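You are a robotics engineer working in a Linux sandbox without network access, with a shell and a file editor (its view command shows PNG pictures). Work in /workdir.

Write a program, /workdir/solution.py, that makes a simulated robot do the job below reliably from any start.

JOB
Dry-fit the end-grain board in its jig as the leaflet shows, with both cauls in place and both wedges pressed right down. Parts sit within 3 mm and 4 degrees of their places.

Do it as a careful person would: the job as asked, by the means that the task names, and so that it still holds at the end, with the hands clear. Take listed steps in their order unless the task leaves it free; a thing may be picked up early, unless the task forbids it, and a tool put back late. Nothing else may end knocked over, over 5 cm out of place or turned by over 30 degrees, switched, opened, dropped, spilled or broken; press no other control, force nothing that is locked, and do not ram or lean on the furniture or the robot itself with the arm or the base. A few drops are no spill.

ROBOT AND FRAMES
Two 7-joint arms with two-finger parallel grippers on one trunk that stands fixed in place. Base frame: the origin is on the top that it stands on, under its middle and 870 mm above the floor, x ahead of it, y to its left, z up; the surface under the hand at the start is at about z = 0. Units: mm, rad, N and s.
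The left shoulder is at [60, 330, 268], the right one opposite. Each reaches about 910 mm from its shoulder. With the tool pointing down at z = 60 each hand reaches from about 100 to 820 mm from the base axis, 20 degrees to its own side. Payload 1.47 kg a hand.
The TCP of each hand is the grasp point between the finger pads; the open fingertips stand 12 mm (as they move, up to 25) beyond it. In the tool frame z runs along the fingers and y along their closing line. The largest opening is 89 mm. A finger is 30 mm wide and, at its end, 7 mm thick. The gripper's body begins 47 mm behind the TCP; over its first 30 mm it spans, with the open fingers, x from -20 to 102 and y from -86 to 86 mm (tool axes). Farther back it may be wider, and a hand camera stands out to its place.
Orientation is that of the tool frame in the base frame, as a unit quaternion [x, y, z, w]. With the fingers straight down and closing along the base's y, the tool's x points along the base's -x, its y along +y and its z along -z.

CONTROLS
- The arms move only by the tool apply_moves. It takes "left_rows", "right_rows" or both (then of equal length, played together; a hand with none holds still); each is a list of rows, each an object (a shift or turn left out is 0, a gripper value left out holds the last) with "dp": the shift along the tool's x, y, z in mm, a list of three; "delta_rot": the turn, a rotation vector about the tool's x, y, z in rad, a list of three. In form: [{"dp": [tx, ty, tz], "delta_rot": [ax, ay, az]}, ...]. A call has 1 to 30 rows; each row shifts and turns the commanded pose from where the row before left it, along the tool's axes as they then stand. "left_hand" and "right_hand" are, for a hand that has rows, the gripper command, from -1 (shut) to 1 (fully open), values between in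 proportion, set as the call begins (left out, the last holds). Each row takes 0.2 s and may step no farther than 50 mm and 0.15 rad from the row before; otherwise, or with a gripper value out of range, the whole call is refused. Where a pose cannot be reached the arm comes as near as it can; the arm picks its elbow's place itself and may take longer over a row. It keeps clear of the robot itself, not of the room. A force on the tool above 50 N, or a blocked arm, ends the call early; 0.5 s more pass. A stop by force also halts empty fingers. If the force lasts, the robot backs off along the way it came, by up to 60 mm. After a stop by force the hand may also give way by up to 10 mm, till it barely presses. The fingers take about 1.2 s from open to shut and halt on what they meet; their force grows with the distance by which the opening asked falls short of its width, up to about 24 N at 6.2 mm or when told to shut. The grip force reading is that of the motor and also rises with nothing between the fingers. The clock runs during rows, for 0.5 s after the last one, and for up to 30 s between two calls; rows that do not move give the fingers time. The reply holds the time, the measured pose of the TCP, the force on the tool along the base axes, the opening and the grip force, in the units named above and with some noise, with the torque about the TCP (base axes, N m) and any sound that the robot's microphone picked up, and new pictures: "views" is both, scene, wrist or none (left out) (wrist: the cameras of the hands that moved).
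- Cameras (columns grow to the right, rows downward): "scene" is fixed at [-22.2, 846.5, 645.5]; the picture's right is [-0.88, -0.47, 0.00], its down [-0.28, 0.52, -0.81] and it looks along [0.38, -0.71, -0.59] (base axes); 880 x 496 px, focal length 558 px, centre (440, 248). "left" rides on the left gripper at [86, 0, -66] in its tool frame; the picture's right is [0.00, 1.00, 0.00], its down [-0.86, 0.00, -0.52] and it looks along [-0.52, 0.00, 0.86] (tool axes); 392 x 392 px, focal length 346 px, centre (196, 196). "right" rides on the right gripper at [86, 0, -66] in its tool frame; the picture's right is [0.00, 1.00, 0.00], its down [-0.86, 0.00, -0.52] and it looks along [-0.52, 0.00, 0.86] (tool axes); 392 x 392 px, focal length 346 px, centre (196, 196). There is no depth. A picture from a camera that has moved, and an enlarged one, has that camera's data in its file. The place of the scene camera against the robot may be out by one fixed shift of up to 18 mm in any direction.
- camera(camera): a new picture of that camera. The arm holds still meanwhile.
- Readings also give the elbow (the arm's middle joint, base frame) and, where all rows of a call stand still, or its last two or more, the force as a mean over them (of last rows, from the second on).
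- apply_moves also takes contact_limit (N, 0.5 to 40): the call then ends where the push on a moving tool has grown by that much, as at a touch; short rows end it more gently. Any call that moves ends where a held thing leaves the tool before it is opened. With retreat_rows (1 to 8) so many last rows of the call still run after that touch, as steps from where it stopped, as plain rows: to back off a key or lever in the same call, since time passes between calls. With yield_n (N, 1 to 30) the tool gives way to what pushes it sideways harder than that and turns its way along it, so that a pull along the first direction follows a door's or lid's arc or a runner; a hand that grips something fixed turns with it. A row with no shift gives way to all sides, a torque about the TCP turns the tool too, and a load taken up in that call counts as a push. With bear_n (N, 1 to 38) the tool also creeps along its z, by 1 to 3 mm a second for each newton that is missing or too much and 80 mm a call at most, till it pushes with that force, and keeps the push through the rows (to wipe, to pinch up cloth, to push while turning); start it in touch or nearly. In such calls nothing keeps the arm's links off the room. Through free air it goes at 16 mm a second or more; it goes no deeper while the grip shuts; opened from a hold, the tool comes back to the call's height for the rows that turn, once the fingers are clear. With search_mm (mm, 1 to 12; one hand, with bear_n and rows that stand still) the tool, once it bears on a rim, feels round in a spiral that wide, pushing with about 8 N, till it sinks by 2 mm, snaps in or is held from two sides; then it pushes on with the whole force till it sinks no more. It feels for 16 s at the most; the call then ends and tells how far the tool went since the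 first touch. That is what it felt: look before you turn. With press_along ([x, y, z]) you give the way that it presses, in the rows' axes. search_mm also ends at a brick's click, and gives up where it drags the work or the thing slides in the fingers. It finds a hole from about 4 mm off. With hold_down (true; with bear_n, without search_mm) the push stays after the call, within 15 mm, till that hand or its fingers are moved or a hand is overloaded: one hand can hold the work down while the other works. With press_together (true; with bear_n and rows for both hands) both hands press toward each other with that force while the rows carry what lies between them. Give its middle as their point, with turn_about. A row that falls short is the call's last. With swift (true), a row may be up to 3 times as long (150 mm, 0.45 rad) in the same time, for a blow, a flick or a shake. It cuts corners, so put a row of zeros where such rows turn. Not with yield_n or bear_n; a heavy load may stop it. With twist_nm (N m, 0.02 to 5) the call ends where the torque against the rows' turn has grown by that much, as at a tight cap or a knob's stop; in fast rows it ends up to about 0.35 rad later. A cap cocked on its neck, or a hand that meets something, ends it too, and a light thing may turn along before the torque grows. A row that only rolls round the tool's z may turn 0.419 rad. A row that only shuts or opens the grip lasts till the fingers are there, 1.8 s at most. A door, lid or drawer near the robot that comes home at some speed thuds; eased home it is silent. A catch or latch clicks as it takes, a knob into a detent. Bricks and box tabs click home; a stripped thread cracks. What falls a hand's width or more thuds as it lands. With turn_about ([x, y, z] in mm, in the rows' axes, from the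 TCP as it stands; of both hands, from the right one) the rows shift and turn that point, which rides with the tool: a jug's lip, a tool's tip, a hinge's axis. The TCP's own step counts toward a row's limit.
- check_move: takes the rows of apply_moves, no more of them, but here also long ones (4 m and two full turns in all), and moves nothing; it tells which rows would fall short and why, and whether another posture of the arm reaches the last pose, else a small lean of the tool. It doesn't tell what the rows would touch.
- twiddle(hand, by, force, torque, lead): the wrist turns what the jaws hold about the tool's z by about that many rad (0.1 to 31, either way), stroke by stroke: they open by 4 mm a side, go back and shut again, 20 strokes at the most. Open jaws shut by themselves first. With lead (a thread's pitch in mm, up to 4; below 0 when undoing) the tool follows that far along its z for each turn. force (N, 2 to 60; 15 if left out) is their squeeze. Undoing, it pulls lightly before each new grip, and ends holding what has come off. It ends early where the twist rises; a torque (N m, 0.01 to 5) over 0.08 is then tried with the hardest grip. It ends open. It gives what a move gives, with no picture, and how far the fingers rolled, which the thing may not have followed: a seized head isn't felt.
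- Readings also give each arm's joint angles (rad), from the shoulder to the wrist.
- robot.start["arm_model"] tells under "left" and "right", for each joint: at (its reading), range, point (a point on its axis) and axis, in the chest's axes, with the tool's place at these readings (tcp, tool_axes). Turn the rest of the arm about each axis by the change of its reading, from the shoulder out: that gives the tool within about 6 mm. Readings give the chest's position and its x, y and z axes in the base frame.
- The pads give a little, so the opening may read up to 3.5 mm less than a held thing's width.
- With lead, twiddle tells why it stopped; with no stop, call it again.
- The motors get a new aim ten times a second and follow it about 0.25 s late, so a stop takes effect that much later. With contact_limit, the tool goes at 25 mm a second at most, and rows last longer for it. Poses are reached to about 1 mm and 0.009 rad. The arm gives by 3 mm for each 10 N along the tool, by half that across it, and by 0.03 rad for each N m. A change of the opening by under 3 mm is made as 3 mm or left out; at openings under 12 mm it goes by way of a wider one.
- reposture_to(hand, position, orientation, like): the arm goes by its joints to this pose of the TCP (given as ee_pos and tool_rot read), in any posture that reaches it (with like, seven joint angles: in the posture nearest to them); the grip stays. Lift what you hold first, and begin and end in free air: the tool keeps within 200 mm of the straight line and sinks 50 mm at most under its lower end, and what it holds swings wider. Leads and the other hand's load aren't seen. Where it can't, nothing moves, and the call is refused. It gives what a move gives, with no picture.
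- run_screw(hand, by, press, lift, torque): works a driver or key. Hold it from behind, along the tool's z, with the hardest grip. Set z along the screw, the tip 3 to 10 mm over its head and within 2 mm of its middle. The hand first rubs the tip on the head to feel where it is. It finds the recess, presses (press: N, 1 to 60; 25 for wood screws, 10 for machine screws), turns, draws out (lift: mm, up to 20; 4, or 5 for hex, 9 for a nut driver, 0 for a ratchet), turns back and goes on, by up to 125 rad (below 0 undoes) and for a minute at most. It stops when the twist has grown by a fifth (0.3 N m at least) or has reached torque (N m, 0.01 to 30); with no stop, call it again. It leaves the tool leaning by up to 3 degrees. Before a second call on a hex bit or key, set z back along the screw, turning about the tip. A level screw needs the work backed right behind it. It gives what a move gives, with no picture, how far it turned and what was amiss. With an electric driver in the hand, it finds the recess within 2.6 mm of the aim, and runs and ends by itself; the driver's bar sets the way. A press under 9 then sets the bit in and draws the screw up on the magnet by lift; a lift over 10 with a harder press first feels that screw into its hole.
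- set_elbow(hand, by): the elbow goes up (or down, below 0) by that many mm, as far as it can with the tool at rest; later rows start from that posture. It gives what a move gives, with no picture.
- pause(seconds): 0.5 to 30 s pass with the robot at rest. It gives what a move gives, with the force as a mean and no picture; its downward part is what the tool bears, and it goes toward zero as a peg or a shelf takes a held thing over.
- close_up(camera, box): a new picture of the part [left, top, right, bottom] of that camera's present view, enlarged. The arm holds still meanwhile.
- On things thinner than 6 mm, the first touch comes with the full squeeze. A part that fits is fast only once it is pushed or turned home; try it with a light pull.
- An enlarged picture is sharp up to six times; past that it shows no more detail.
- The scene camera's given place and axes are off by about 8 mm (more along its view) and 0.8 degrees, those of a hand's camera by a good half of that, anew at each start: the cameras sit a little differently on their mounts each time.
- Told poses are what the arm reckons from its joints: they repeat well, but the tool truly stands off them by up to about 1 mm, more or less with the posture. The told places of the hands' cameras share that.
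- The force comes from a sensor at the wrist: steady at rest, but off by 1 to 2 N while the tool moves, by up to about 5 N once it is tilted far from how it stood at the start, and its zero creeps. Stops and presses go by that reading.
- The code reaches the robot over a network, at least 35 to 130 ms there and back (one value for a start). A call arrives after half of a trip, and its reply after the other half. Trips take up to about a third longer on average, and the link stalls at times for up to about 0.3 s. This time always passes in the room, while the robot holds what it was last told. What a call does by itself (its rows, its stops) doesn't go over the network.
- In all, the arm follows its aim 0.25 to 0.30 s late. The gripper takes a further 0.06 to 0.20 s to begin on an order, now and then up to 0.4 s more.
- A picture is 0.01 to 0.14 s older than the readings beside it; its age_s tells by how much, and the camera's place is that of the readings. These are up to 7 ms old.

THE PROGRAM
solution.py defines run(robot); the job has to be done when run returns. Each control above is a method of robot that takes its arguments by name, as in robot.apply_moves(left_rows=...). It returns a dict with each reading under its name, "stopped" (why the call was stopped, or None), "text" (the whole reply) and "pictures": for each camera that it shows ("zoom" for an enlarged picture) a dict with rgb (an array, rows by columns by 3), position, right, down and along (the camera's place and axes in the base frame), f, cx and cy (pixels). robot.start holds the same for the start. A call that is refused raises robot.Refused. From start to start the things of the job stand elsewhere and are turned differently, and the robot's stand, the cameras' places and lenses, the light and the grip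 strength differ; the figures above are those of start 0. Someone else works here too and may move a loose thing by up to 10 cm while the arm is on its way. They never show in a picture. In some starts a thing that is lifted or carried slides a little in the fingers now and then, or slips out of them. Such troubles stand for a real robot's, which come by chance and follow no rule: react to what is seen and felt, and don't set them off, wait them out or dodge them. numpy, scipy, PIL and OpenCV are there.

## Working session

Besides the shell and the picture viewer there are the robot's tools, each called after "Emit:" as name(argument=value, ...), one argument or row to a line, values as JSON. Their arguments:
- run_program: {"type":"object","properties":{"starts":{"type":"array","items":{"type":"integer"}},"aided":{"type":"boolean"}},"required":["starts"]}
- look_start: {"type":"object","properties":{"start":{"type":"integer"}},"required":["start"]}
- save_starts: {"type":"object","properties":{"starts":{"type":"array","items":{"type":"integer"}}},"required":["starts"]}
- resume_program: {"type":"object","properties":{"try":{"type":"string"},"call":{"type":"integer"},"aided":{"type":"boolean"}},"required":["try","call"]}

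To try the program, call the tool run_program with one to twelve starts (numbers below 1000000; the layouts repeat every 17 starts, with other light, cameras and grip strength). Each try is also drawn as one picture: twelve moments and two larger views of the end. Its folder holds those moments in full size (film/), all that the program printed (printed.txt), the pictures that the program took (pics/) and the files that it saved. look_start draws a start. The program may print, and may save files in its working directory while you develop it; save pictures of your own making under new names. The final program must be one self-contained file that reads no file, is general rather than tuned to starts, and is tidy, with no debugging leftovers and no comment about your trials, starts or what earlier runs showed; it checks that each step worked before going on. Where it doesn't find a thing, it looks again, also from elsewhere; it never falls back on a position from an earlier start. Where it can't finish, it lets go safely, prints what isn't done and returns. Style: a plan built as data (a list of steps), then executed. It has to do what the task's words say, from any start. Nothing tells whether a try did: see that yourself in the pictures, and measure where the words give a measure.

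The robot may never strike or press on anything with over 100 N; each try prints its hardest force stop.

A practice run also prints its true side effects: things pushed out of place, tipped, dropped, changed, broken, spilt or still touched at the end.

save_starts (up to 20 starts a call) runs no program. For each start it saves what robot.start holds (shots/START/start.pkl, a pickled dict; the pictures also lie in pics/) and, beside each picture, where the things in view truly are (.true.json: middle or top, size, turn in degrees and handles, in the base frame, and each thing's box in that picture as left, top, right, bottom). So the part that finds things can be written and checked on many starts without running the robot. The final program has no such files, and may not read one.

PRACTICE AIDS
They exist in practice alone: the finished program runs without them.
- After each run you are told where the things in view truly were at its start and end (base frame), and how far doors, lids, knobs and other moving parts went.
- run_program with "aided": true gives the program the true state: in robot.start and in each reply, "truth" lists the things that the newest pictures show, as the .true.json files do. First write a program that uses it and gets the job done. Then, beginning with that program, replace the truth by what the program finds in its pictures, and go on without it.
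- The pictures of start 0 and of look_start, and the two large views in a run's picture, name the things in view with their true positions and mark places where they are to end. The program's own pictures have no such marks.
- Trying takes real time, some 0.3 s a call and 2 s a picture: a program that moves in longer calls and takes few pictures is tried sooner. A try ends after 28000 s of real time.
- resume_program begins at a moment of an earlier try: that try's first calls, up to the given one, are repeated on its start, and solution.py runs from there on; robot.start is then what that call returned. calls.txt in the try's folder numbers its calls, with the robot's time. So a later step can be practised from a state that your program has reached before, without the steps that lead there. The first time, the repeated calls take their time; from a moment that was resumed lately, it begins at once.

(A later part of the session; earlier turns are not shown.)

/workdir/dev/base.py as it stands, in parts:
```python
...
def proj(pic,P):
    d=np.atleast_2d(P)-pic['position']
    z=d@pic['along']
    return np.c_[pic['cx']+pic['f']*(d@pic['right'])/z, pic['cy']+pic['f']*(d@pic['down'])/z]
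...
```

View /workdir/pics/m.jpg

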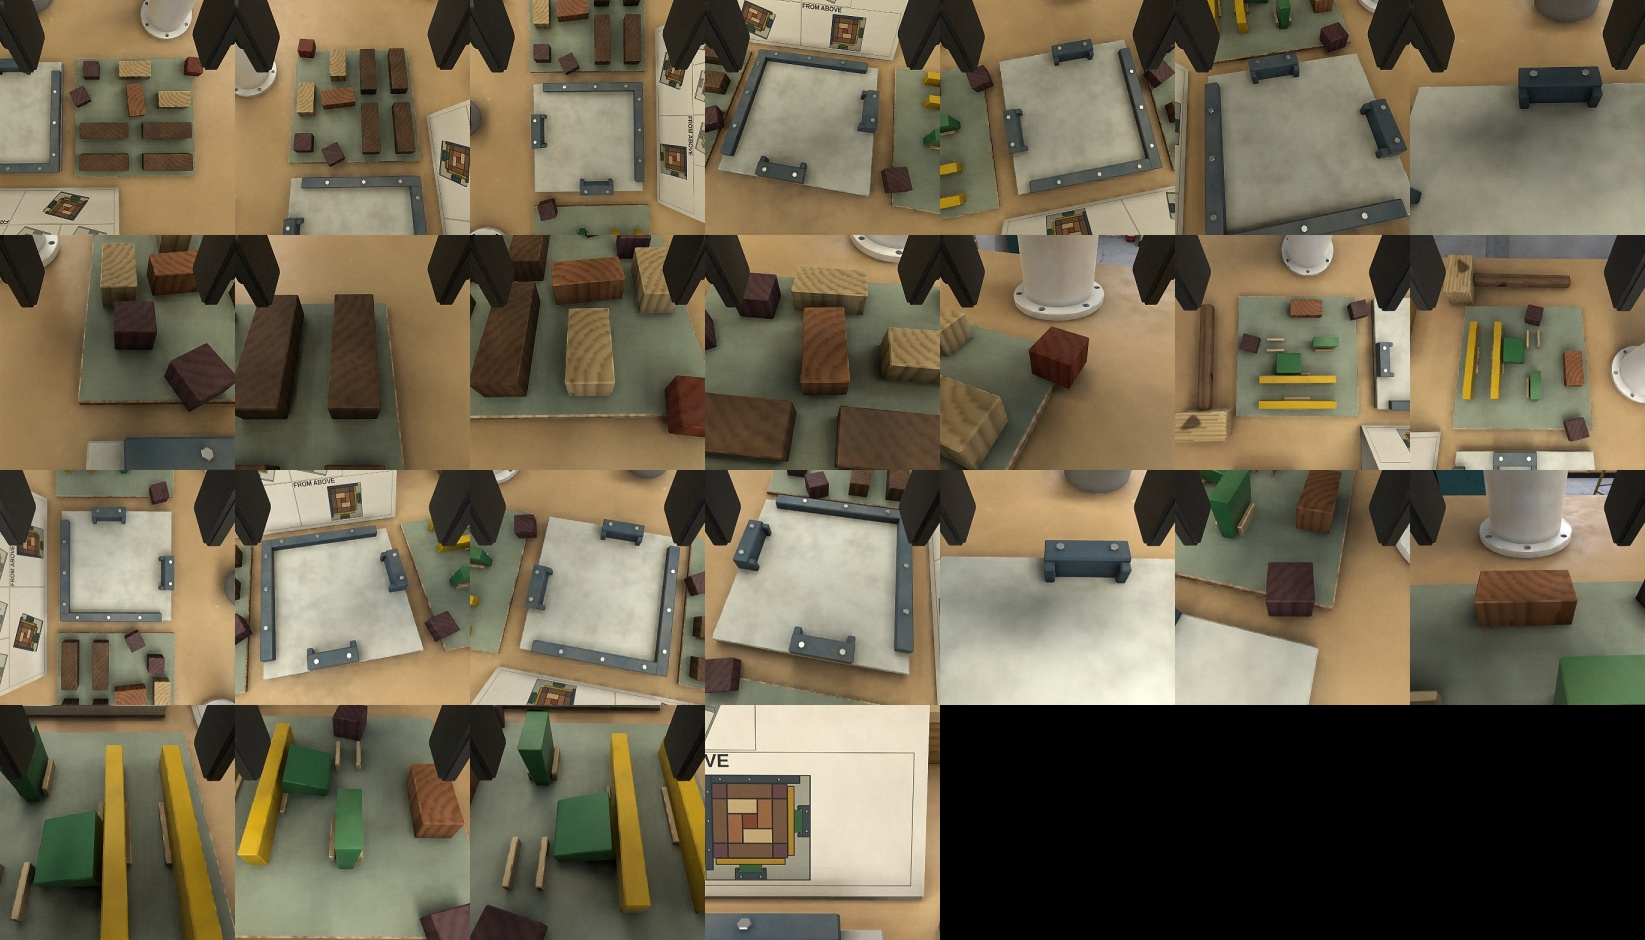

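Emit:
run_program(
  starts=[1,3,4,5,6,7,8,9,10,11,12,14],
  aided=true,
)

```text
start 1: the program ran to its end; ended at 101 s after 51 calls; force stops 0; side effects: none; picture: runs/008_start1/film.png
truly, at the start (base frame, mm): purpleheart end-grain block middle [180.0, 74.0, 23.0], turned 25.0 degrees; walnut end-grain block middle [440.0, 335.0, 23.0], turned 15.0 degrees; purpleheart end-grain block middle [179.0, -266.0, 23.0], turned -166.0 degrees; walnut end-grain block middle [350.0, 275.0, 23.0], turned -90.0 degrees; maple end-grain block middle [280.0, 293.0, 23.0], turned -90.0 degrees; cherry end-grain block middle [280.0, 190.0, 23.0], turned -90.0 degrees; padauk end-grain block middle [433.0, 258.0, 23.0], turned -45.0 degrees; cherry end-grain block middle [207.0, -395.0, 23.0], turned -127.0 degrees; maple end-grain block middle [211.0, 150.0, 23.0], turned 121.0 degrees; walnut end-grain block middle [397.0, 189.0, 23.0], turned 1.0 degrees; purpleheart end-grain block middle [280.0, 105.0, 23.0], turned -90.0 degrees; walnut end-grain block middle [193.0, 261.0, 23.0], turned -139.0 degrees; purpleheart end-grain block middle [211.0, -468.0, 23.0], turned -87.0 degrees; taped caul middle [368.0, -394.0, 22.0], turned -87.0 degrees; clamping wedge middle [308.0, -301.0, 32.0], turned -114.0 degrees; taped caul middle [423.0, -391.0, 22.0], turned -87.0 degrees
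truly, at the end (base frame, mm): purpleheart end-grain block middle [180.0, 74.0, 23.0], turned 25.0 degrees; walnut end-grain block middle [440.0, 335.0, 23.0], turned 15.0 degrees; purpleheart end-grain block middle [179.0, -266.0, 23.0], turned -166.0 degrees; walnut end-grain block middle [350.0, 275.0, 23.0], turned -90.0 degrees; maple end-grain block middle [280.0, 293.0, 23.0], turned -90.0 degrees; cherry end-grain block middle [280.0, 190.0, 23.0], turned -90.0 degrees; padauk end-grain block middle [433.0, 258.0, 23.0], turned -45.0 degrees; cherry end-grain block middle [207.0, -395.0, 23.0], turned -127.0 degrees; maple end-grain block middle [211.0, 150.0, 23.0], turned 121.0 degrees; walnut end-grain block middle [397.0, 189.0, 23.0], turned 1.0 degrees; purpleheart end-grain block middle [280.0, 105.0, 23.0], turned -90.0 degrees; walnut end-grain block middle [193.0, 261.0, 23.0], turned -139.0 degrees; purpleheart end-grain block middle [211.0, -468.0, 23.0], turned -87.0 degrees; taped caul middle [368.0, -394.0, 22.0], turned -87.0 degrees; clamping wedge middle [308.0, -301.0, 32.0], turned -114.0 degrees; taped caul middle [423.0, -391.0, 22.0], turned -87.0 degrees
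SHORT left [433. 258. 103.] 2.1189620100416944 0.01028694006076231 None
96.57528424263

start 3: the program ran to its end; ended at 98 s after 51 calls; force stops 0; side effects: none; picture: runs/008_start3/film.png
truly, at the start (base frame, mm): purpleheart end-grain block middle [185.0, 105.0, 23.0], turned 48.0 degrees; walnut end-grain block middle [442.0, 341.0, 23.0], turned 29.0 degrees; purpleheart end-grain block middle [224.0, -279.0, 23.0], turned 31.0 degrees; walnut end-grain block middle [422.0, 258.0, 23.0], turned 7.0 degrees; maple end-grain block middle [310.0, 271.0, 23.0], turned 155.0 degrees; cherry end-grain block middle [280.0, 190.0, 23.0], turned -90.0 degrees; padauk end-grain block middle [210.0, 247.0, 23.0], turned 127.0 degrees; cherry end-grain block middle [191.0, -419.0, 23.0], turned 129.0 degrees; maple end-grain block middle [203.0, 168.0, 23.0], turned 8.0 degrees; walnut end-grain block middle [420.0, 135.0, 23.0], turned -90.0 degrees; purpleheart end-grain block middle [280.0, 105.0, 23.0], turned -90.0 degrees; walnut end-grain block middle [350.0, 135.0, 23.0], turned -90.0 degrees; purpleheart end-grain block middle [416.0, -267.0, 23.0], turned 40.0 degrees; taped caul middle [363.0, -395.0, 22.0], turned -88.0 degrees; clamping wedge middle [302.0, -277.0, 32.0], turned -5.0 degrees; taped caul middle [417.0, -392.0, 22.0], turned -88.0 degrees
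truly, at the end (base frame, mm): purpleheart end-grain block middle [185.0, 105.0, 23.0], turned 48.0 degrees; walnut end-grain block middle [442.0, 341.0, 23.0], turned 29.0 degrees; purpleheart end-grain block middle [224.0, -279.0, 23.0], turned 31.0 degrees; walnut end-grain block middle [422.0, 258.0, 23.0], turned 7.0 degrees; maple end-grain block middle [310.0, 271.0, 23.0], turned 155.0 degrees; cherry end-grain block middle [280.0, 190.0, 23.0], turned -90.0 degrees; padauk end-grain block middle [210.0, 247.0, 23.0], turned 127.0 degrees; cherry end-grain block middle [191.0, -419.0, 23.0], turned 129.0 degrees; maple end-grain block middle [203.0, 168.0, 23.0], turned 8.0 degrees; walnut end-grain block middle [420.0, 135.0, 23.0], turned -90.0 degrees; purpleheart end-grain block middle [280.0, 105.0, 23.0], turned -90.0 degrees; walnut end-grain block middle [350.0, 135.0, 23.0], turned -90.0 degrees; purpleheart end-grain block middle [416.0, -267.0, 23.0], turned 40.0 degrees; taped caul middle [363.0, -395.0, 22.0], turned -88.0 degrees; clamping wedge middle [302.0, -277.0, 32.0], turned -5.0 degrees; taped caul middle [417.0, -392.0, 22.0], turned -88.0 degrees
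87.31050777435303

start 4: the program ran to its end; ended at 102 s after 51 calls; force stops 0; side effects: none; picture: runs/008_start4/film.png
truly, at the start (base frame, mm): purpleheart end-grain block middle [180.0, 185.0, 23.0], turned -135.0 degrees; walnut end-grain block middle [437.0, 392.0, 23.0], turned 115.0 degrees; purpleheart end-grain block middle [291.0, -226.0, 23.0], turned 36.0 degrees; walnut end-grain block middle [341.0, 366.0, 23.0], turned -93.0 degrees; maple end-grain block middle [272.0, 387.0, 23.0], turned -93.0 degrees; cherry end-grain block middle [267.0, 284.0, 23.0], turned -93.0 degrees; padauk end-grain block middle [195.0, 388.0, 23.0], turned 67.0 degrees; cherry end-grain block middle [177.0, -269.0, 23.0], turned 166.0 degrees; maple end-grain block middle [176.0, 276.0, 23.0], turned 163.0 degrees; walnut end-grain block middle [405.0, 223.0, 23.0], turned -93.0 degrees; purpleheart end-grain block middle [265.0, 212.0, 23.0], turned -118.0 degrees; walnut end-grain block middle [335.0, 226.0, 23.0], turned -93.0 degrees; purpleheart end-grain block middle [232.0, -406.0, 23.0], turned 73.0 degrees; taped caul middle [370.0, -355.0, 22.0], turned -90.0 degrees; clamping wedge middle [254.0, -296.0, 32.0], turned 9.0 degrees; taped caul middle [425.0, -355.0, 22.0], turned -90.0 degrees
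truly, at the end (base frame, mm): purpleheart end-grain block middle [180.0, 185.0, 23.0], turned -135.0 degrees; walnut end-grain block middle [437.0, 392.0, 23.0], turned 115.0 degrees; purpleheart end-grain block middle [291.0, -226.0, 23.0], turned 36.0 degrees; walnut end-grain block middle [341.0, 366.0, 23.0], turned -93.0 degrees; maple end-grain block middle [272.0, 387.0, 23.0], turned -93.0 degrees; cherry end-grain block middle [267.0, 284.0, 23.0], turned -93.0 degrees; padauk end-grain block middle [195.0, 388.0, 23.0], turned 67.0 degrees; cherry end-grain block middle [177.0, -269.0, 23.0], turned 166.0 degrees; maple end-grain block middle [176.0, 276.0, 23.0], turned 163.0 degrees; walnut end-grain block middle [405.0, 223.0, 23.0], turned -93.0 degrees; purpleheart end-grain block middle [265.0, 212.0, 23.0], turned -118.0 degrees; walnut end-grain block middle [335.0, 226.0, 23.0], turned -93.0 degrees; purpleheart end-grain block middle [232.0, -406.0, 23.0], turned 73.0 degrees; taped caul middle [370.0, -355.0, 22.0], turned -90.0 degrees; clamping wedge middle [254.0, -296.0, 32.0], turned 9.0 degrees; taped caul middle [425.0, -355.0, 22.0], turned -90.0 degrees
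SHORT left [330, 430, 300] 2.10000000000002 0.011035965224822957 None
100.17846965789795

start 5: the program ran to its end; ended at 102 s after 51 calls; force stops 0; side effects: none; picture: runs/008_start5/film.png
truly, at the start (base frame, mm): purpleheart end-grain block middle [181.0, 139.0, 23.0], turned -95.0 degrees; walnut end-grain block middle [406.0, 288.0, 23.0], turned -95.0 degrees; purpleheart end-grain block middle [281.0, -384.0, 23.0], turned -96.0 degrees; walnut end-grain block middle [347.0, 344.0, 23.0], turned -113.0 degrees; maple end-grain block middle [268.0, 319.0, 23.0], turned -95.0 degrees; cherry end-grain block middle [259.0, 217.0, 23.0], turned -95.0 degrees; padauk end-grain block middle [194.0, 314.0, 23.0], turned -159.0 degrees; cherry end-grain block middle [196.0, -373.0, 23.0], turned 142.0 degrees; maple end-grain block middle [190.0, 238.0, 23.0], turned -95.0 degrees; walnut end-grain block middle [393.0, 149.0, 23.0], turned -95.0 degrees; purpleheart end-grain block middle [256.0, 102.0, 23.0], turned -161.0 degrees; walnut end-grain block middle [323.0, 155.0, 23.0], turned -95.0 degrees; purpleheart end-grain block middle [223.0, -458.0, 23.0], turned -78.0 degrees; taped caul middle [370.0, -405.0, 22.0], turned -90.0 degrees; clamping wedge middle [307.0, -277.0, 32.0], turned -53.0 degrees; taped caul middle [425.0, -405.0, 22.0], turned -90.0 degrees
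truly, at the end (base frame, mm): purpleheart end-grain block middle [181.0, 139.0, 23.0], turned -95.0 degrees; walnut end-grain block middle [406.0, 288.0, 23.0], turned -95.0 degrees; purpleheart end-grain block middle [281.0, -384.0, 23.0], turned -96.0 degrees; walnut end-grain block middle [347.0, 344.0, 23.0], turned -113.0 degrees; maple end-grain block middle [268.0, 319.0, 23.0], turned -95.0 degrees; cherry end-grain block middle [259.0, 217.0, 23.0], turned -95.0 degrees; padauk end-grain block middle [194.0, 314.0, 23.0], turned -159.0 degrees; cherry end-grain block middle [196.0, -373.0, 23.0], turned 142.0 degrees; maple end-grain block middle [190.0, 238.0, 23.0], turned -95.0 degrees; walnut end-grain block middle [393.0, 149.0, 23.0], turned -95.0 degrees; purpleheart end-grain block middle [256.0, 102.0, 23.0], turned -161.0 degrees; walnut end-grain block middle [323.0, 155.0, 23.0], turned -95.0 degrees; purpleheart end-grain block middle [223.0, -458.0, 23.0], turned -78.0 degrees; taped caul middle [370.0, -405.0, 22.0], turned -90.0 degrees; clamping wedge middle [307.0, -277.0, 32.0], turned -53.0 degrees; taped caul middle [425.0, -405.0, 22.0], turned -90.0 degrees
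98.10129952430725

start 6: the program ran to its end; ended at 96 s after 51 calls; force stops 0; side effects: none; picture: runs/008_start6/film.png
truly, at the start (base frame, mm): purpleheart end-grain block middle [216.0, 169.0, 23.0], turned 3.0 degrees; walnut end-grain block middle [409.0, 333.0, 23.0], turned -87.0 degrees; purpleheart end-grain block middle [241.0, -234.0, 23.0], turned 156.0 degrees; walnut end-grain block middle [339.0, 328.0, 23.0], turned -87.0 degrees; maple end-grain block middle [268.0, 342.0, 23.0], turned -87.0 degrees; cherry end-grain block middle [275.0, 239.0, 23.0], turned -87.0 degrees; padauk end-grain block middle [182.0, 382.0, 23.0], turned 107.0 degrees; cherry end-grain block middle [261.0, -368.0, 23.0], turned 17.0 degrees; maple end-grain block middle [192.0, 248.0, 23.0], turned 0.0 degrees; walnut end-grain block middle [418.0, 193.0, 23.0], turned -87.0 degrees; purpleheart end-grain block middle [282.0, 141.0, 23.0], turned 70.0 degrees; walnut end-grain block middle [348.0, 189.0, 23.0], turned -87.0 degrees; purpleheart end-grain block middle [231.0, -453.0, 23.0], turned 18.0 degrees; taped caul middle [370.0, -355.0, 22.0], turned -90.0 degrees; clamping wedge middle [290.0, -295.0, 32.0], turned 180.0 degrees; taped caul middle [425.0, -355.0, 22.0], turned -90.0 degrees
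truly, at the end (base frame, mm): purpleheart end-grain block middle [216.0, 169.0, 23.0], turned 3.0 degrees; walnut end-grain block middle [409.0, 333.0, 23.0], turned -87.0 degrees; purpleheart end-grain block middle [241.0, -234.0, 23.0], turned 156.0 degrees; walnut end-grain block middle [339.0, 328.0, 23.0], turned -87.0 degrees; maple end-grain block middle [268.0, 342.0, 23.0], turned -87.0 degrees; cherry end-grain block middle [275.0, 239.0, 23.0], turned -87.0 degrees; padauk end-grain block middle [182.0, 382.0, 23.0], turned 107.0 degrees; cherry end-grain block middle [261.0, -368.0, 23.0], turned 17.0 degrees; maple end-grain block middle [192.0, 248.0, 23.0], turned 0.0 degrees; walnut end-grain block middle [418.0, 193.0, 23.0], turned -87.0 degrees; purpleheart end-grain block middle [282.0, 141.0, 23.0], turned 70.0 degrees; walnut end-grain block middle [348.0, 189.0, 23.0], turned -87.0 degrees; purpleheart end-grain block middle [231.0, -453.0, 23.0], turned 18.0 degrees; taped caul middle [370.0, -355.0, 22.0], turned -90.0 degrees; clamping wedge middle [290.0, -295.0, 32.0], turned 180.0 degrees; taped caul middle [425.0, -355.0, 22.0], turned -90.0 degrees
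92.7505612373352

start 7: the program ran to its end; ended at 100 s after 51 calls; force stops 0; side effects: none; picture: runs/008_start7/film.png
truly, at the start (base frame, mm): purpleheart end-grain block middle [210.0, 205.0, 23.0], turned -90.0 degrees; walnut end-grain block middle [445.0, 396.0, 23.0], turned -15.0 degrees; purpleheart end-grain block middle [309.0, -171.0, 23.0], turned 109.0 degrees; walnut end-grain block middle [339.0, 410.0, 23.0], turned 83.0 degrees; maple end-grain block middle [280.0, 393.0, 23.0], turned -90.0 degrees; cherry end-grain block middle [282.0, 277.0, 23.0], turned -91.0 degrees; padauk end-grain block middle [194.0, 429.0, 23.0], turned 15.0 degrees; cherry end-grain block middle [230.0, -281.0, 23.0], turned 95.0 degrees; maple end-grain block middle [210.0, 305.0, 23.0], turned -90.0 degrees; walnut end-grain block middle [420.0, 235.0, 23.0], turned -90.0 degrees; purpleheart end-grain block middle [280.0, 205.0, 23.0], turned -90.0 degrees; walnut end-grain block middle [350.0, 235.0, 23.0], turned -90.0 degrees; purpleheart end-grain block middle [227.0, -391.0, 23.0], turned 124.0 degrees; taped caul middle [370.0, -305.0, 22.0], turned -90.0 degrees; clamping wedge middle [290.0, -245.0, 32.0], turned 180.0 degrees; taped caul middle [425.0, -305.0, 22.0], turned -90.0 degrees
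truly, at the end (base frame, mm): purpleheart end-grain block middle [210.0, 205.0, 23.0], turned -90.0 degrees; walnut end-grain block middle [445.0, 396.0, 23.0], turned -15.0 degrees; purpleheart end-grain block middle [309.0, -171.0, 23.0], turned 109.0 degrees; walnut end-grain block middle [339.0, 410.0, 23.0], turned 83.0 degrees; maple end-grain block middle [280.0, 393.0, 23.0], turned -90.0 degrees; cherry end-grain block middle [282.0, 277.0, 23.0], turned -91.0 degrees; padauk end-grain block middle [194.0, 429.0, 23.0], turned 15.0 degrees; cherry end-grain block middle [230.0, -281.0, 23.0], turned 95.0 degrees; maple end-grain block middle [210.0, 305.0, 23.0], turned -90.0 degrees; walnut end-grain block middle [420.0, 235.0, 23.0], turned -90.0 degrees; purpleheart end-grain block middle [280.0, 205.0, 23.0], turned -90.0 degrees; walnut end-grain block middle [350.0, 235.0, 23.0], turned -90.0 degrees; purpleheart end-grain block middle [227.0, -391.0, 23.0], turned 124.0 degrees; taped caul middle [370.0, -305.0, 22.0], turned -90.0 degrees; clamping wedge middle [290.0, -245.0, 32.0], turned 180.0 degrees; taped caul middle [425.0, -305.0, 22.0], turned -90.0 degrees
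89.44805932044983

start 8: the program ran to its end; ended at 102 s after 52 calls; force stops 0; side effects: none; picture: runs/008_start8/film.png
truly, at the start (base frame, mm): purpleheart end-grain block middle [214.0, 47.0, 23.0], turned -89.0 degrees; walnut end-grain block middle [442.0, 203.0, 23.0], turned -152.0 degrees; purpleheart end-grain block middle [249.0, -422.0, 23.0], turned 52.0 degrees; walnut end-grain block middle [352.0, 219.0, 23.0], turned -89.0 degrees; maple end-grain block middle [281.0, 236.0, 23.0], turned -89.0 degrees; cherry end-grain block middle [283.0, 133.0, 23.0], turned -89.0 degrees; padauk end-grain block middle [228.0, 274.0, 23.0], turned 5.0 degrees; cherry end-grain block middle [381.0, -335.0, 23.0], turned 175.0 degrees; maple end-grain block middle [192.0, 144.0, 23.0], turned 171.0 degrees; walnut end-grain block middle [424.0, 80.0, 23.0], turned -89.0 degrees; purpleheart end-grain block middle [284.0, 48.0, 23.0], turned -89.0 degrees; walnut end-grain block middle [354.0, 79.0, 23.0], turned -89.0 degrees; purpleheart end-grain block middle [229.0, -543.0, 23.0], turned 145.0 degrees; taped caul middle [370.0, -455.0, 22.0], turned -90.0 degrees; clamping wedge middle [303.0, -318.0, 32.0], turned -154.0 degrees; taped caul middle [425.0, -455.0, 22.0], turned -90.0 degrees
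truly, at the end (base frame, mm): purpleheart end-grain block middle [214.0, 47.0, 23.0], turned -89.0 degrees; walnut end-grain block middle [442.0, 203.0, 23.0], turned -152.0 degrees; purpleheart end-grain block middle [249.0, -422.0, 23.0], turned 52.0 degrees; walnut end-grain block middle [352.0, 219.0, 23.0], turned -89.0 degrees; maple end-grain block middle [281.0, 236.0, 23.0], turned -89.0 degrees; cherry end-grain block middle [283.0, 133.0, 23.0], turned -89.0 degrees; padauk end-grain block middle [228.0, 274.0, 23.0], turned 5.0 degrees; cherry end-grain block middle [381.0, -335.0, 23.0], turned 175.0 degrees; maple end-grain block middle [192.0, 144.0, 23.0], turned 171.0 degrees; walnut end-grain block middle [424.0, 80.0, 23.0], turned -89.0 degrees; walnut end-grain block middle [354.0, 79.0, 23.0], turned -89.0 degrees; purpleheart end-grain block middle [229.0, -543.0, 23.0], turned 145.0 degrees; taped caul middle [370.0, -455.0, 22.0], turned -90.0 degrees; clamping wedge middle [303.0, -318.0, 32.0], turned -154.0 degrees; taped caul middle [425.0, -455.0, 22.0], turned -90.0 degrees; clamping wedge middle [290.0, -505.0, 32.0], turned 180.0 degrees
91.80245542526245

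start 9: the program ran to its end; ended at 97 s after 51 calls; force stops 0; side effects: none; picture: runs/008_start9/film.png
truly, at the start (base frame, mm): purpleheart end-grain block middle [180.0, 280.0, 23.0], turned -82.0 degrees; walnut end-grain block middle [450.0, 442.0, 23.0], turned -57.0 degrees; purpleheart end-grain block middle [266.0, -268.0, 23.0], turned 52.0 degrees; walnut end-grain block middle [350.0, 425.0, 23.0], turned -90.0 degrees; maple end-grain block middle [258.0, 480.0, 23.0], turned -5.0 degrees; cherry end-grain block middle [280.0, 340.0, 23.0], turned -90.0 degrees; padauk end-grain block middle [178.0, 438.0, 23.0], turned 147.0 degrees; cherry end-grain block middle [184.0, -228.0, 23.0], turned 37.0 degrees; maple end-grain block middle [210.0, 355.0, 23.0], turned -90.0 degrees; walnut end-grain block middle [420.0, 285.0, 23.0], turned -90.0 degrees; purpleheart end-grain block middle [286.0, 270.0, 23.0], turned -2.0 degrees; walnut end-grain block middle [350.0, 285.0, 23.0], turned -90.0 degrees; purpleheart end-grain block middle [242.0, -329.0, 23.0], turned -104.0 degrees; taped caul middle [370.0, -255.0, 22.0], turned -90.0 degrees; clamping wedge middle [267.0, -177.0, 32.0], turned -45.0 degrees; taped caul middle [425.0, -255.0, 22.0], turned -90.0 degrees
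truly, at the end (base frame, mm): purpleheart end-grain block middle [180.0, 280.0, 23.0], turned -82.0 degrees; walnut end-grain block middle [450.0, 442.0, 23.0], turned -57.0 degrees; purpleheart end-grain block middle [266.0, -268.0, 23.0], turned 52.0 degrees; walnut end-grain block middle [350.0, 425.0, 23.0], turned -90.0 degrees; maple end-grain block middle [258.0, 480.0, 23.0], turned -5.0 degrees; cherry end-grain block middle [280.0, 340.0, 23.0], turned -90.0 degrees; padauk end-grain block middle [178.0, 438.0, 23.0], turned 147.0 degrees; cherry end-grain block middle [184.0, -228.0, 23.0], turned 37.0 degrees; maple end-grain block middle [210.0, 355.0, 23.0], turned -90.0 degrees; walnut end-grain block middle [420.0, 285.0, 23.0], turned -90.0 degrees; purpleheart end-grain block middle [286.0, 270.0, 23.0], turned -2.0 degrees; walnut end-grain block middle [350.0, 285.0, 23.0], turned -90.0 degrees; taped caul middle [370.0, -255.0, 22.0], turned -90.0 degrees; clamping wedge middle [267.0, -177.0, 32.0], turned -45.0 degrees; taped caul middle [425.0, -255.0, 22.0], turned -90.0 degrees; glue-up jig middle [310.0, 51.0, 22.0], turned -90.0 degrees
92.82452845573425

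start 10: the program ran to its end; ended at 98 s after 51 calls; force stops 0; side effects: none; picture: runs/008_start10/film.png
truly, at the start (base frame, mm): purpleheart end-grain block middle [182.0, 218.0, 23.0], turned -14.0 degrees; walnut end-grain block middle [420.0, 325.0, 23.0], turned -90.0 degrees; purpleheart end-grain block middle [271.0, -234.0, 23.0], turned 158.0 degrees; walnut end-grain block middle [336.0, 377.0, 23.0], turned 87.0 degrees; maple end-grain block middle [280.0, 343.0, 23.0], turned -90.0 degrees; cherry end-grain block middle [278.0, 227.0, 23.0], turned 22.0 degrees; padauk end-grain block middle [183.0, 355.0, 23.0], turned 62.0 degrees; cherry end-grain block middle [189.0, -334.0, 23.0], turned 165.0 degrees; maple end-grain block middle [198.0, 293.0, 23.0], turned 175.0 degrees; walnut end-grain block middle [420.0, 185.0, 23.0], turned -90.0 degrees; purpleheart end-grain block middle [280.0, 118.0, 23.0], turned 32.0 degrees; walnut end-grain block middle [350.0, 185.0, 23.0], turned -90.0 degrees; purpleheart end-grain block middle [200.0, -443.0, 23.0], turned -123.0 degrees; taped caul middle [370.0, -355.0, 22.0], turned -90.0 degrees; clamping wedge middle [296.0, -326.0, 32.0], turned 114.0 degrees; taped caul middle [425.0, -355.0, 22.0], turned -90.0 degrees
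truly, at the end (base frame, mm): purpleheart end-grain block middle [182.0, 218.0, 23.0], turned -14.0 degrees; walnut end-grain block middle [420.0, 325.0, 23.0], turned -90.0 degrees; purpleheart end-grain block middle [271.0, -234.0, 23.0], turned 158.0 degrees; walnut end-grain block middle [336.0, 377.0, 23.0], turned 87.0 degrees; maple end-grain block middle [280.0, 343.0, 23.0], turned -90.0 degrees; cherry end-grain block middle [278.0, 227.0, 23.0], turned 22.0 degrees; padauk end-grain block middle [183.0, 355.0, 23.0], turned 62.0 degrees; cherry end-grain block middle [189.0, -334.0, 23.0], turned 165.0 degrees; maple end-grain block middle [198.0, 293.0, 23.0], turned 175.0 degrees; walnut end-grain block middle [420.0, 185.0, 23.0], turned -90.0 degrees; purpleheart end-grain block middle [280.0, 118.0, 23.0], turned 32.0 degrees; walnut end-grain block middle [350.0, 185.0, 23.0], turned -90.0 degrees; clamping wedge middle [296.0, -326.0, 32.0], turned 114.0 degrees; taped caul middle [425.0, -355.0, 22.0], turned -90.0 degrees; glue-up jig middle [309.0, -50.0, 22.0], turned -90.0 degrees; leaflet middle [572.0, 0.0, 133.0], turned -90.0 degrees
93.11023092269897

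start 11: the program ran to its end; ended at 103 s after 51 calls; force stops 0; side effects: none; picture: runs/008_start11/film.png
truly, at the start (base frame, mm): purpleheart end-grain block middle [177.0, 214.0, 23.0], turned 84.0 degrees; walnut end-grain block middle [402.0, 407.0, 23.0], turned -87.0 degrees; purpleheart end-grain block middle [182.0, -190.0, 23.0], turned 138.0 degrees; walnut end-grain block middle [332.0, 403.0, 23.0], turned -87.0 degrees; maple end-grain block middle [261.0, 417.0, 23.0], turned -87.0 degrees; cherry end-grain block middle [267.0, 314.0, 23.0], turned -87.0 degrees; padauk end-grain block middle [195.0, 396.0, 23.0], turned 5.0 degrees; cherry end-grain block middle [210.0, -285.0, 23.0], turned -90.0 degrees; maple end-grain block middle [196.0, 326.0, 23.0], turned -87.0 degrees; walnut end-grain block middle [429.0, 279.0, 23.0], turned -83.0 degrees; purpleheart end-grain block middle [272.0, 243.0, 23.0], turned -174.0 degrees; walnut end-grain block middle [340.0, 263.0, 23.0], turned -87.0 degrees; purpleheart end-grain block middle [207.0, -397.0, 23.0], turned -60.0 degrees; taped caul middle [370.0, -305.0, 22.0], turned -90.0 degrees; clamping wedge middle [297.0, -180.0, 32.0], turned 55.0 degrees; taped caul middle [448.0, -325.0, 22.0], turned 85.0 degrees
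truly, at the end (base frame, mm): purpleheart end-grain block middle [177.0, 214.0, 23.0], turned 84.0 degrees; walnut end-grain block middle [402.0, 407.0, 23.0], turned -87.0 degrees; purpleheart end-grain block middle [182.0, -190.0, 23.0], turned 138.0 degrees; walnut end-grain block middle [332.0, 403.0, 23.0], turned -87.0 degrees; maple end-grain block middle [261.0, 417.0, 23.0], turned -87.0 degrees; cherry end-grain block middle [267.0, 314.0, 23.0], turned -87.0 degrees; padauk end-grain block middle [195.0, 396.0, 23.0], turned 5.0 degrees; cherry end-grain block middle [210.0, -285.0, 23.0], turned -90.0 degrees; maple end-grain block middle [196.0, 326.0, 23.0], turned -87.0 degrees; walnut end-grain block middle [429.0, 279.0, 23.0], turned -83.0 degrees; purpleheart end-grain block middle [272.0, 243.0, 23.0], turned -174.0 degrees; walnut end-grain block middle [340.0, 263.0, 23.0], turned -87.0 degrees; purpleheart end-grain block middle [207.0, -397.0, 23.0], turned -60.0 degrees; taped caul middle [370.0, -305.0, 22.0], turned -90.0 degrees; clamping wedge middle [297.0, -180.0, 32.0], turned 55.0 degrees; clamping wedge middle [324.0, -378.0, 32.0], turned 14.0 degrees
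96.89824533462524

start 12: the program ran to its end; ended at 88 s after 47 calls; force stops 0; side effects: none; picture: runs/008_start12/film.png
truly, at the start (base frame, mm): purpleheart end-grain block middle [205.0, 272.0, 23.0], turned -19.0 degrees; walnut end-grain block middle [407.0, 484.0, 23.0], turned 101.0 degrees; walnut end-grain block middle [278.0, 462.0, 23.0], turned -79.0 degrees; maple end-grain block middle [180.0, 481.0, 23.0], turned -169.0 degrees; cherry end-grain block middle [270.0, 332.0, 23.0], turned -89.0 degrees; padauk end-grain block middle [404.0, 391.0, 23.0], turned 2.0 degrees; maple end-grain block middle [193.0, 403.0, 23.0], turned 90.0 degrees; walnut end-grain block middle [410.0, 278.0, 23.0], turned -89.0 degrees; purpleheart end-grain block middle [271.0, 247.0, 23.0], turned -89.0 degrees; walnut end-grain block middle [340.0, 277.0, 23.0], turned -89.0 degrees; purpleheart end-grain block middle [187.0, -339.0, 23.0], turned -161.0 degrees; taped caul middle [370.0, -255.0, 22.0], turned -90.0 degrees; taped caul middle [449.0, -216.0, 22.0], turned 111.0 degrees; filler tub middle [660.0, 400.0, 92.0], turned -130.0 degrees; leaflet middle [572.0, 100.0, 133.0], turned -90.0 degrees; first end-grain parts board middle [305.0, 347.0, 5.0], turned -89.0 degrees
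truly, at the end (base frame, mm): purpleheart end-grain block middle [205.0, 272.0, 23.0], turned -19.0 degrees; walnut end-grain block middle [407.0, 484.0, 23.0], turned 101.0 degrees; walnut end-grain block middle [278.0, 462.0, 23.0], turned -79.0 degrees; maple end-grain block middle [180.0, 481.0, 23.0], turned -169.0 degrees; cherry end-grain block middle [270.0, 332.0, 23.0], turned -89.0 degrees; padauk end-grain block middle [404.0, 391.0, 23.0], turned 2.0 degrees; maple end-grain block middle [193.0, 403.0, 23.0], turned 90.0 degrees; walnut end-grain block middle [410.0, 278.0, 23.0], turned -89.0 degrees; purpleheart end-grain block middle [271.0, 247.0, 23.0], turned -89.0 degrees; walnut end-grain block middle [340.0, 277.0, 23.0], turned -89.0 degrees; taped caul middle [449.0, -216.0, 22.0], turned 111.0 degrees; clamping wedge middle [290.0, -305.0, 32.0], turned 180.0 degrees; glue-up jig middle [310.0, 50.0, 22.0], turned -90.0 degrees; leaflet middle [572.0, 100.0, 133.0], turned -90.0 degrees; second end-grain parts board middle [315.0, -255.0, 11.0], turned -90.0 degrees; first end-grain parts board middle [305.0, 347.0, 5.0], turned -89.0 degrees
80.29653692245483

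start 14: the program ran to its end; ended at 101 s after 51 calls; force stops 0; side effects: none; picture: runs/008_start14/film.png
truly, at the start (base frame, mm): purpleheart end-grain block middle [184.0, 29.0, 23.0], turned 3.0 degrees; walnut end-grain block middle [437.0, 295.0, 23.0], turned 155.0 degrees; purpleheart end-grain block middle [315.0, -322.0, 23.0], turned -73.0 degrees; walnut end-grain block middle [349.0, 240.0, 23.0], turned -89.0 degrees; maple end-grain block middle [191.0, 187.0, 23.0], turned -118.0 degrees; cherry end-grain block middle [280.0, 154.0, 23.0], turned -89.0 degrees; padauk end-grain block middle [184.0, 275.0, 23.0], turned -16.0 degrees; cherry end-grain block middle [200.0, -432.0, 23.0], turned -30.0 degrees; maple end-grain block middle [192.0, 108.0, 23.0], turned 9.0 degrees; walnut end-grain block middle [421.0, 102.0, 23.0], turned -89.0 degrees; purpleheart end-grain block middle [282.0, 69.0, 23.0], turned -89.0 degrees; walnut end-grain block middle [351.0, 100.0, 23.0], turned -89.0 degrees; purpleheart end-grain block middle [176.0, -501.0, 23.0], turned -175.0 degrees; taped caul middle [370.0, -455.0, 22.0], turned -90.0 degrees; clamping wedge middle [248.0, -364.0, 32.0], turned -121.0 degrees; taped caul middle [425.0, -455.0, 22.0], turned -90.0 degrees
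truly, at the end (base frame, mm): purpleheart end-grain block middle [184.0, 29.0, 23.0], turned 3.0 degrees; walnut end-grain block middle [437.0, 295.0, 23.0], turned 155.0 degrees; purpleheart end-grain block middle [315.0, -322.0, 23.0], turned -73.0 degrees; walnut end-grain block middle [349.0, 240.0, 23.0], turned -89.0 degrees; maple end-grain block middle [191.0, 187.0, 23.0], turned -118.0 degrees; cherry end-grain block middle [280.0, 154.0, 23.0], turned -89.0 degrees; padauk end-grain block middle [184.0, 275.0, 23.0], turned -16.0 degrees; cherry end-grain block middle [200.0, -432.0, 23.0], turned -30.0 degrees; maple end-grain block middle [192.0, 108.0, 23.0], turned 9.0 degrees; walnut end-grain block middle [421.0, 102.0, 23.0], turned -89.0 degrees; purpleheart end-grain block middle [282.0, 69.0, 23.0], turned -89.0 degrees; walnut end-grain block middle [351.0, 100.0, 23.0], turned -89.0 degrees; taped caul middle [370.0, -455.0, 22.0], turned -90.0 degrees; clamping wedge middle [248.0, -364.0, 32.0], turned -121.0 degrees; taped caul middle [425.0, -455.0, 22.0], turned -90.0 degrees; glue-up jig middle [309.0, -150.0, 22.0], turned -90.0 degrees
SHORT left [330, 430, 300] 2.002498439450091 0.007708686808540243 None
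96.96024560928345
```

```bash
cd /workdir
python3 - <<'E'
import pickle,glob,cv2,numpy as np
ims=[];le=[]
for f in sorted(glob.glob('runs/00[78]_*/log.pkl')):
    st,log,j=pickle.load(open(f,'rb'))
    r=[x for x in log if x[0]=='right']
    im=r[0][2]['pictures']['right']['rgb'][50:340,50:340,::-1].copy(); cv2.putText(im,f.split('/')[1][9:],(5,20),0,.7,(0,0,255),2)
    ims.append(im); le.append(cv2.resize(r[-1][2]['pictures']['zoom']['rgb'][::-1,::-1,::-1],(145,145),interpolation=cv2.INTER_AREA))
ims.append(ims[0]*0)
le+= [le[0]*0]*6
cv2.imwrite('pics/m.jpg',np.vstack([np.hstack(ims[i:i+5]) for i in (0,5,10)]+[np.hstack(le[:10]),np.hstack(le[10:20])]))
E
```

```text
(no output)
```

View /workdir/pics/m.jpg

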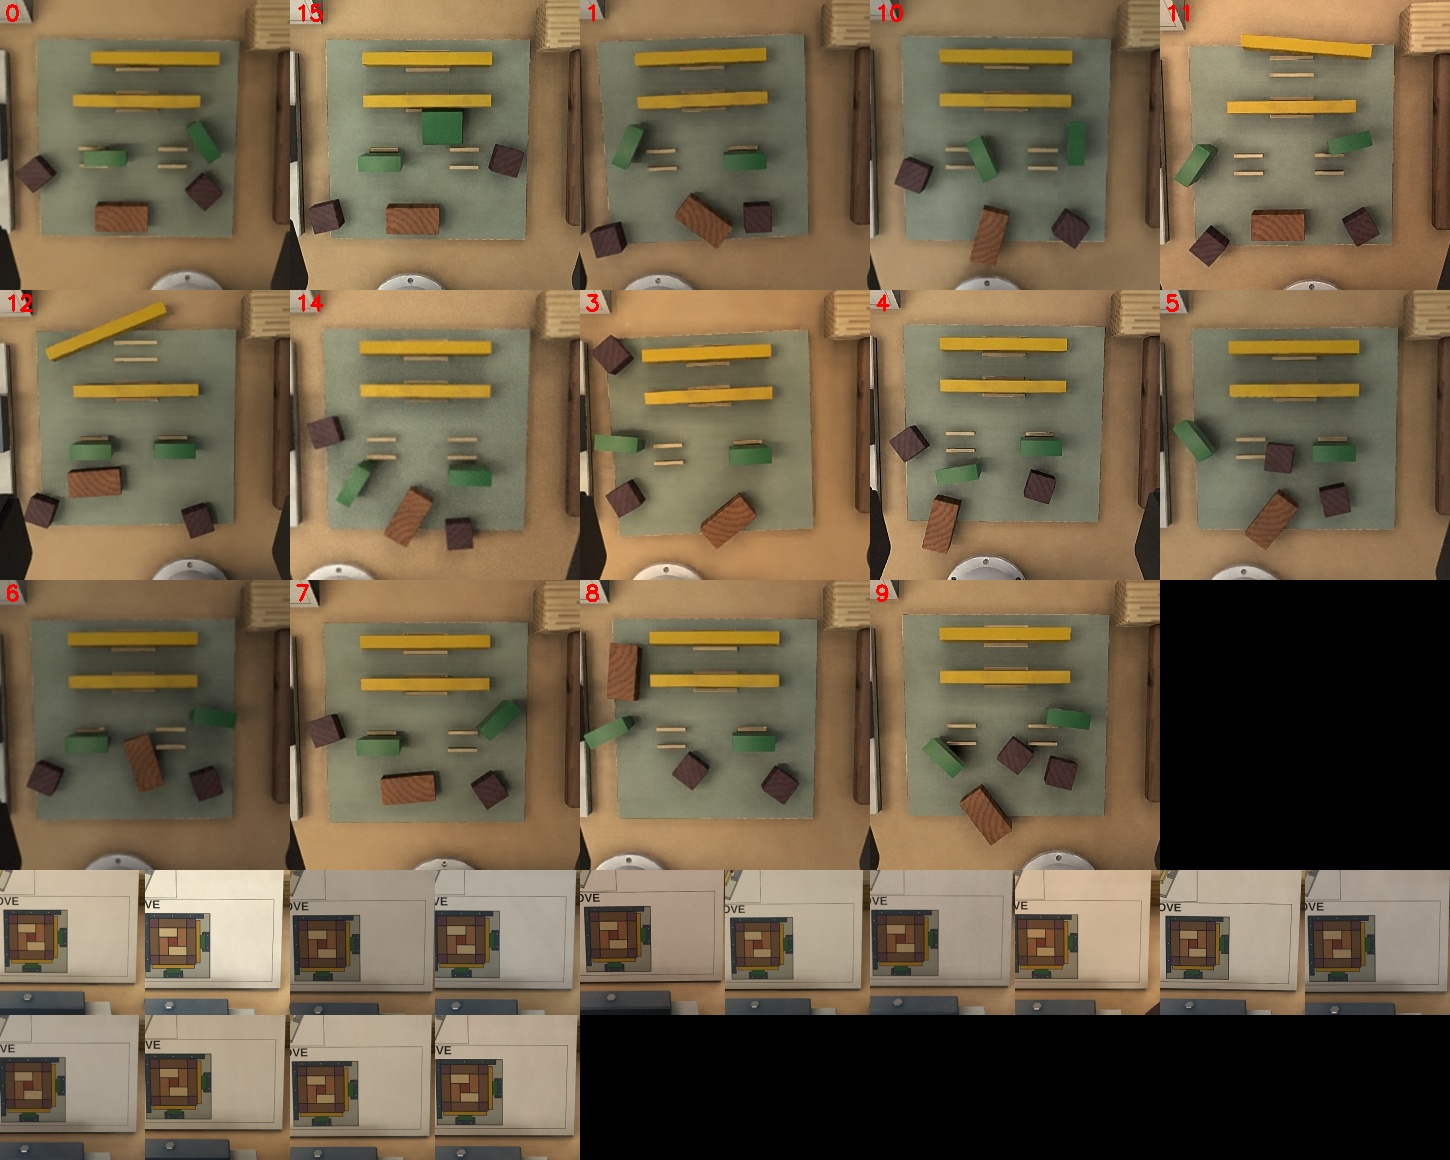

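```bash
cd /workdir
cat > dev/col.py <<'E'
import pickle,glob,cv2,numpy as np,sys
sys.path.insert(0,'dev')
from base import *
def boxv(c,s,yaw):
    V=np.array([[a,b,d] for a in(-.5,.5) for b in(-.5,.5) for d in(-.5,.5)])*s
    return V@Rot.from_euler('z',yaw,degrees=True).as_matrix().T+c
def feat(rgb):
    L=np.log(rgb.astype(np.float32)+4)
    return np.stack([L[...,0]-L[...,1],L[...,1]-L[...,2],L.mean(-1)],-1)
rows=[]
for f in sorted(glob.glob('runs/00[78]_*/log.pkl')):
    st,log,j=pickle.load(open(f,'rb')); T=st['truth']
    cy=[t['centre'][1] for t in T if 'caul' in t['name']][0]; cy=round((cy+305)/50)*50
    for h,s in (('left',1),('right',-1)):
        pics=[x[2]['pictures'][h] for x in log if x[0]==h and x[1] is None]
        for k,p in enumerate(pics):
            F=feat(cv2.GaussianBlur(p['rgb'],(0,0),1))
            items=[(t['name'].split()[0 if 'block' in t['name'] else 1],boxv(np.array(t['centre'])+[0,0,t['size'][2]/2],np.maximum(np.array(t['size'])-[16,16,99],[3,3,0]),t['yaw'])) for t in T if t['name'].split()[-1] in('block','caul','wedge') and not t['tilt']]
            items+=[('floor',boxv([310,cy,20],[150,150,0],0))]
            if k<6: items+=[('mat',boxv([245,cy+300,9],[3,3,0],0)),('table',boxv([130,cy+s*100,0],[30,60,0],0)),('fence',boxv([426,cy,34],[4,180,0],0))]
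            for n,V in items:
                if ((V-p['position'])@p['along']).min()<30: continue
                q=proj(p,V)
                if q.min()<5 or q.max()>387 or (q[:,1].max()>260 and np.abs(q[:,0]-196).max()>100): continue
                m=np.zeros((392,392),np.uint8); cv2.fillConvexPoly(m,cv2.convexHull(q.astype(np.int32)),1)
                rows.append((f.split('/')[1][9:],h,k,n,np.median(F[m>0],0)))
pickle.dump(rows,open('dev/col.pkl','wb'))
names=sorted({r[3] for r in rows})
W={(r[0],r[1]):r[4] for r in rows if r[3]=='floor' and r[2]==2}
print('floor',np.round(list(W.values()),2).T)
for key in list(W)[:3]: print(key,[(r[2],(r[4]-W[key]).round(2).tolist().__repr__()[:0]+' '.join('%.2f'%x for x in r[4]-W[key])) for r in rows if r[:2]==key and r[3]=='floor'])
im=np.full((600,1500,3),255,np.uint8)
cols=dict(zip(names,[(0,200,200),(0,100,255),(255,0,0),(128,128,128),(0,0,0),(160,200,100),(0,0,255),(200,0,200),(255,200,0),(30,60,110),(0,180,0)]))
for n in names:
    X=np.array([r[4]-W[r[:2]] for r in rows if r[3]==n]); print('%12s'%n,len(X),np.median(X,0).round(2),(1.48*np.median(np.abs(X-np.median(X,0)),0)).round(3))
    for x in X:
        cv2.circle(im,(int(300+x[0]*400),int(480-x[1]*330)),1,cols[n],-1); cv2.circle(im,(int(1050+x[0]*400),int(60-x[2]*250)),1,cols[n],-1)
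    x=np.median(X,0); cv2.putText(im,n,(int(330+x[0]*400),int(480-x[1]*330)),0,.5,cols[n])
cv2.imwrite('pics/m.png',im)
E
python3 dev/col.py
```

```text
floor [[0.04 0.04 0.03 0.01 0.04 0.04 0.   0.01 0.05 0.08 0.04 0.04 0.01 0.04
  0.07 0.1  0.07 0.04 0.03 0.03 0.09 0.03 0.08 0.05 0.1  0.05 0.05 0.06]
 [0.1  0.13 0.16 0.11 0.12 0.1  0.04 0.07 0.1  0.12 0.1  0.11 0.08 0.1
  0.18 0.18 0.12 0.1  0.11 0.08 0.14 0.1  0.16 0.14 0.15 0.12 0.1  0.12]
 [5.18 5.24 5.06 5.26 5.06 5.16 5.26 5.21 5.13 5.25 5.07 5.25 5.12 5.15
  5.03 5.14 5.19 5.2  5.1  5.03 5.02 5.01 5.22 5.24 5.09 5.06 5.21 5.25]]
('0', 'left') [(2, '0.00 0.00 0.00'), (5, '-0.00 -0.01 0.03')]
('0', 'right') [(2, '0.00 0.00 0.00'), (3, '-0.01 -0.01 -0.16'), (5, '-0.00 -0.00 -0.04')]
('15', 'left') [(2, '0.00 0.00 0.00'), (5, '-0.01 -0.01 -0.17')]
        caul 71 [ 0.22  1.2  -0.65] [0.011 0.232 0.127]
      cherry 107 [ 0.38  0.28 -0.77] [0.018 0.035 0.163]
       fence 84 [-0.09 -0.11 -0.72] [0.011 0.014 0.1  ]
       floor 71 [0. 0. 0.] [0.001 0.001 0.031]
       maple 83 [ 0.17  0.27 -0.31] [0.009 0.013 0.115]
         mat 46 [-0.03  0.1  -0.56] [0.036 0.026 0.151]
      padauk 31 [ 0.52  0.14 -1.07] [0.043 0.04  0.172]
 purpleheart 241 [ 0.28 -0.06 -1.01] [0.036 0.013 0.184]
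       table 50 [ 0.18  0.25 -0.23] [0.009 0.011 0.101]
      walnut 147 [ 0.25  0.19 -0.99] [0.017 0.023 0.104]
       wedge 81 [-0.37  0.35 -0.87] [0.055 0.04  0.194]
```

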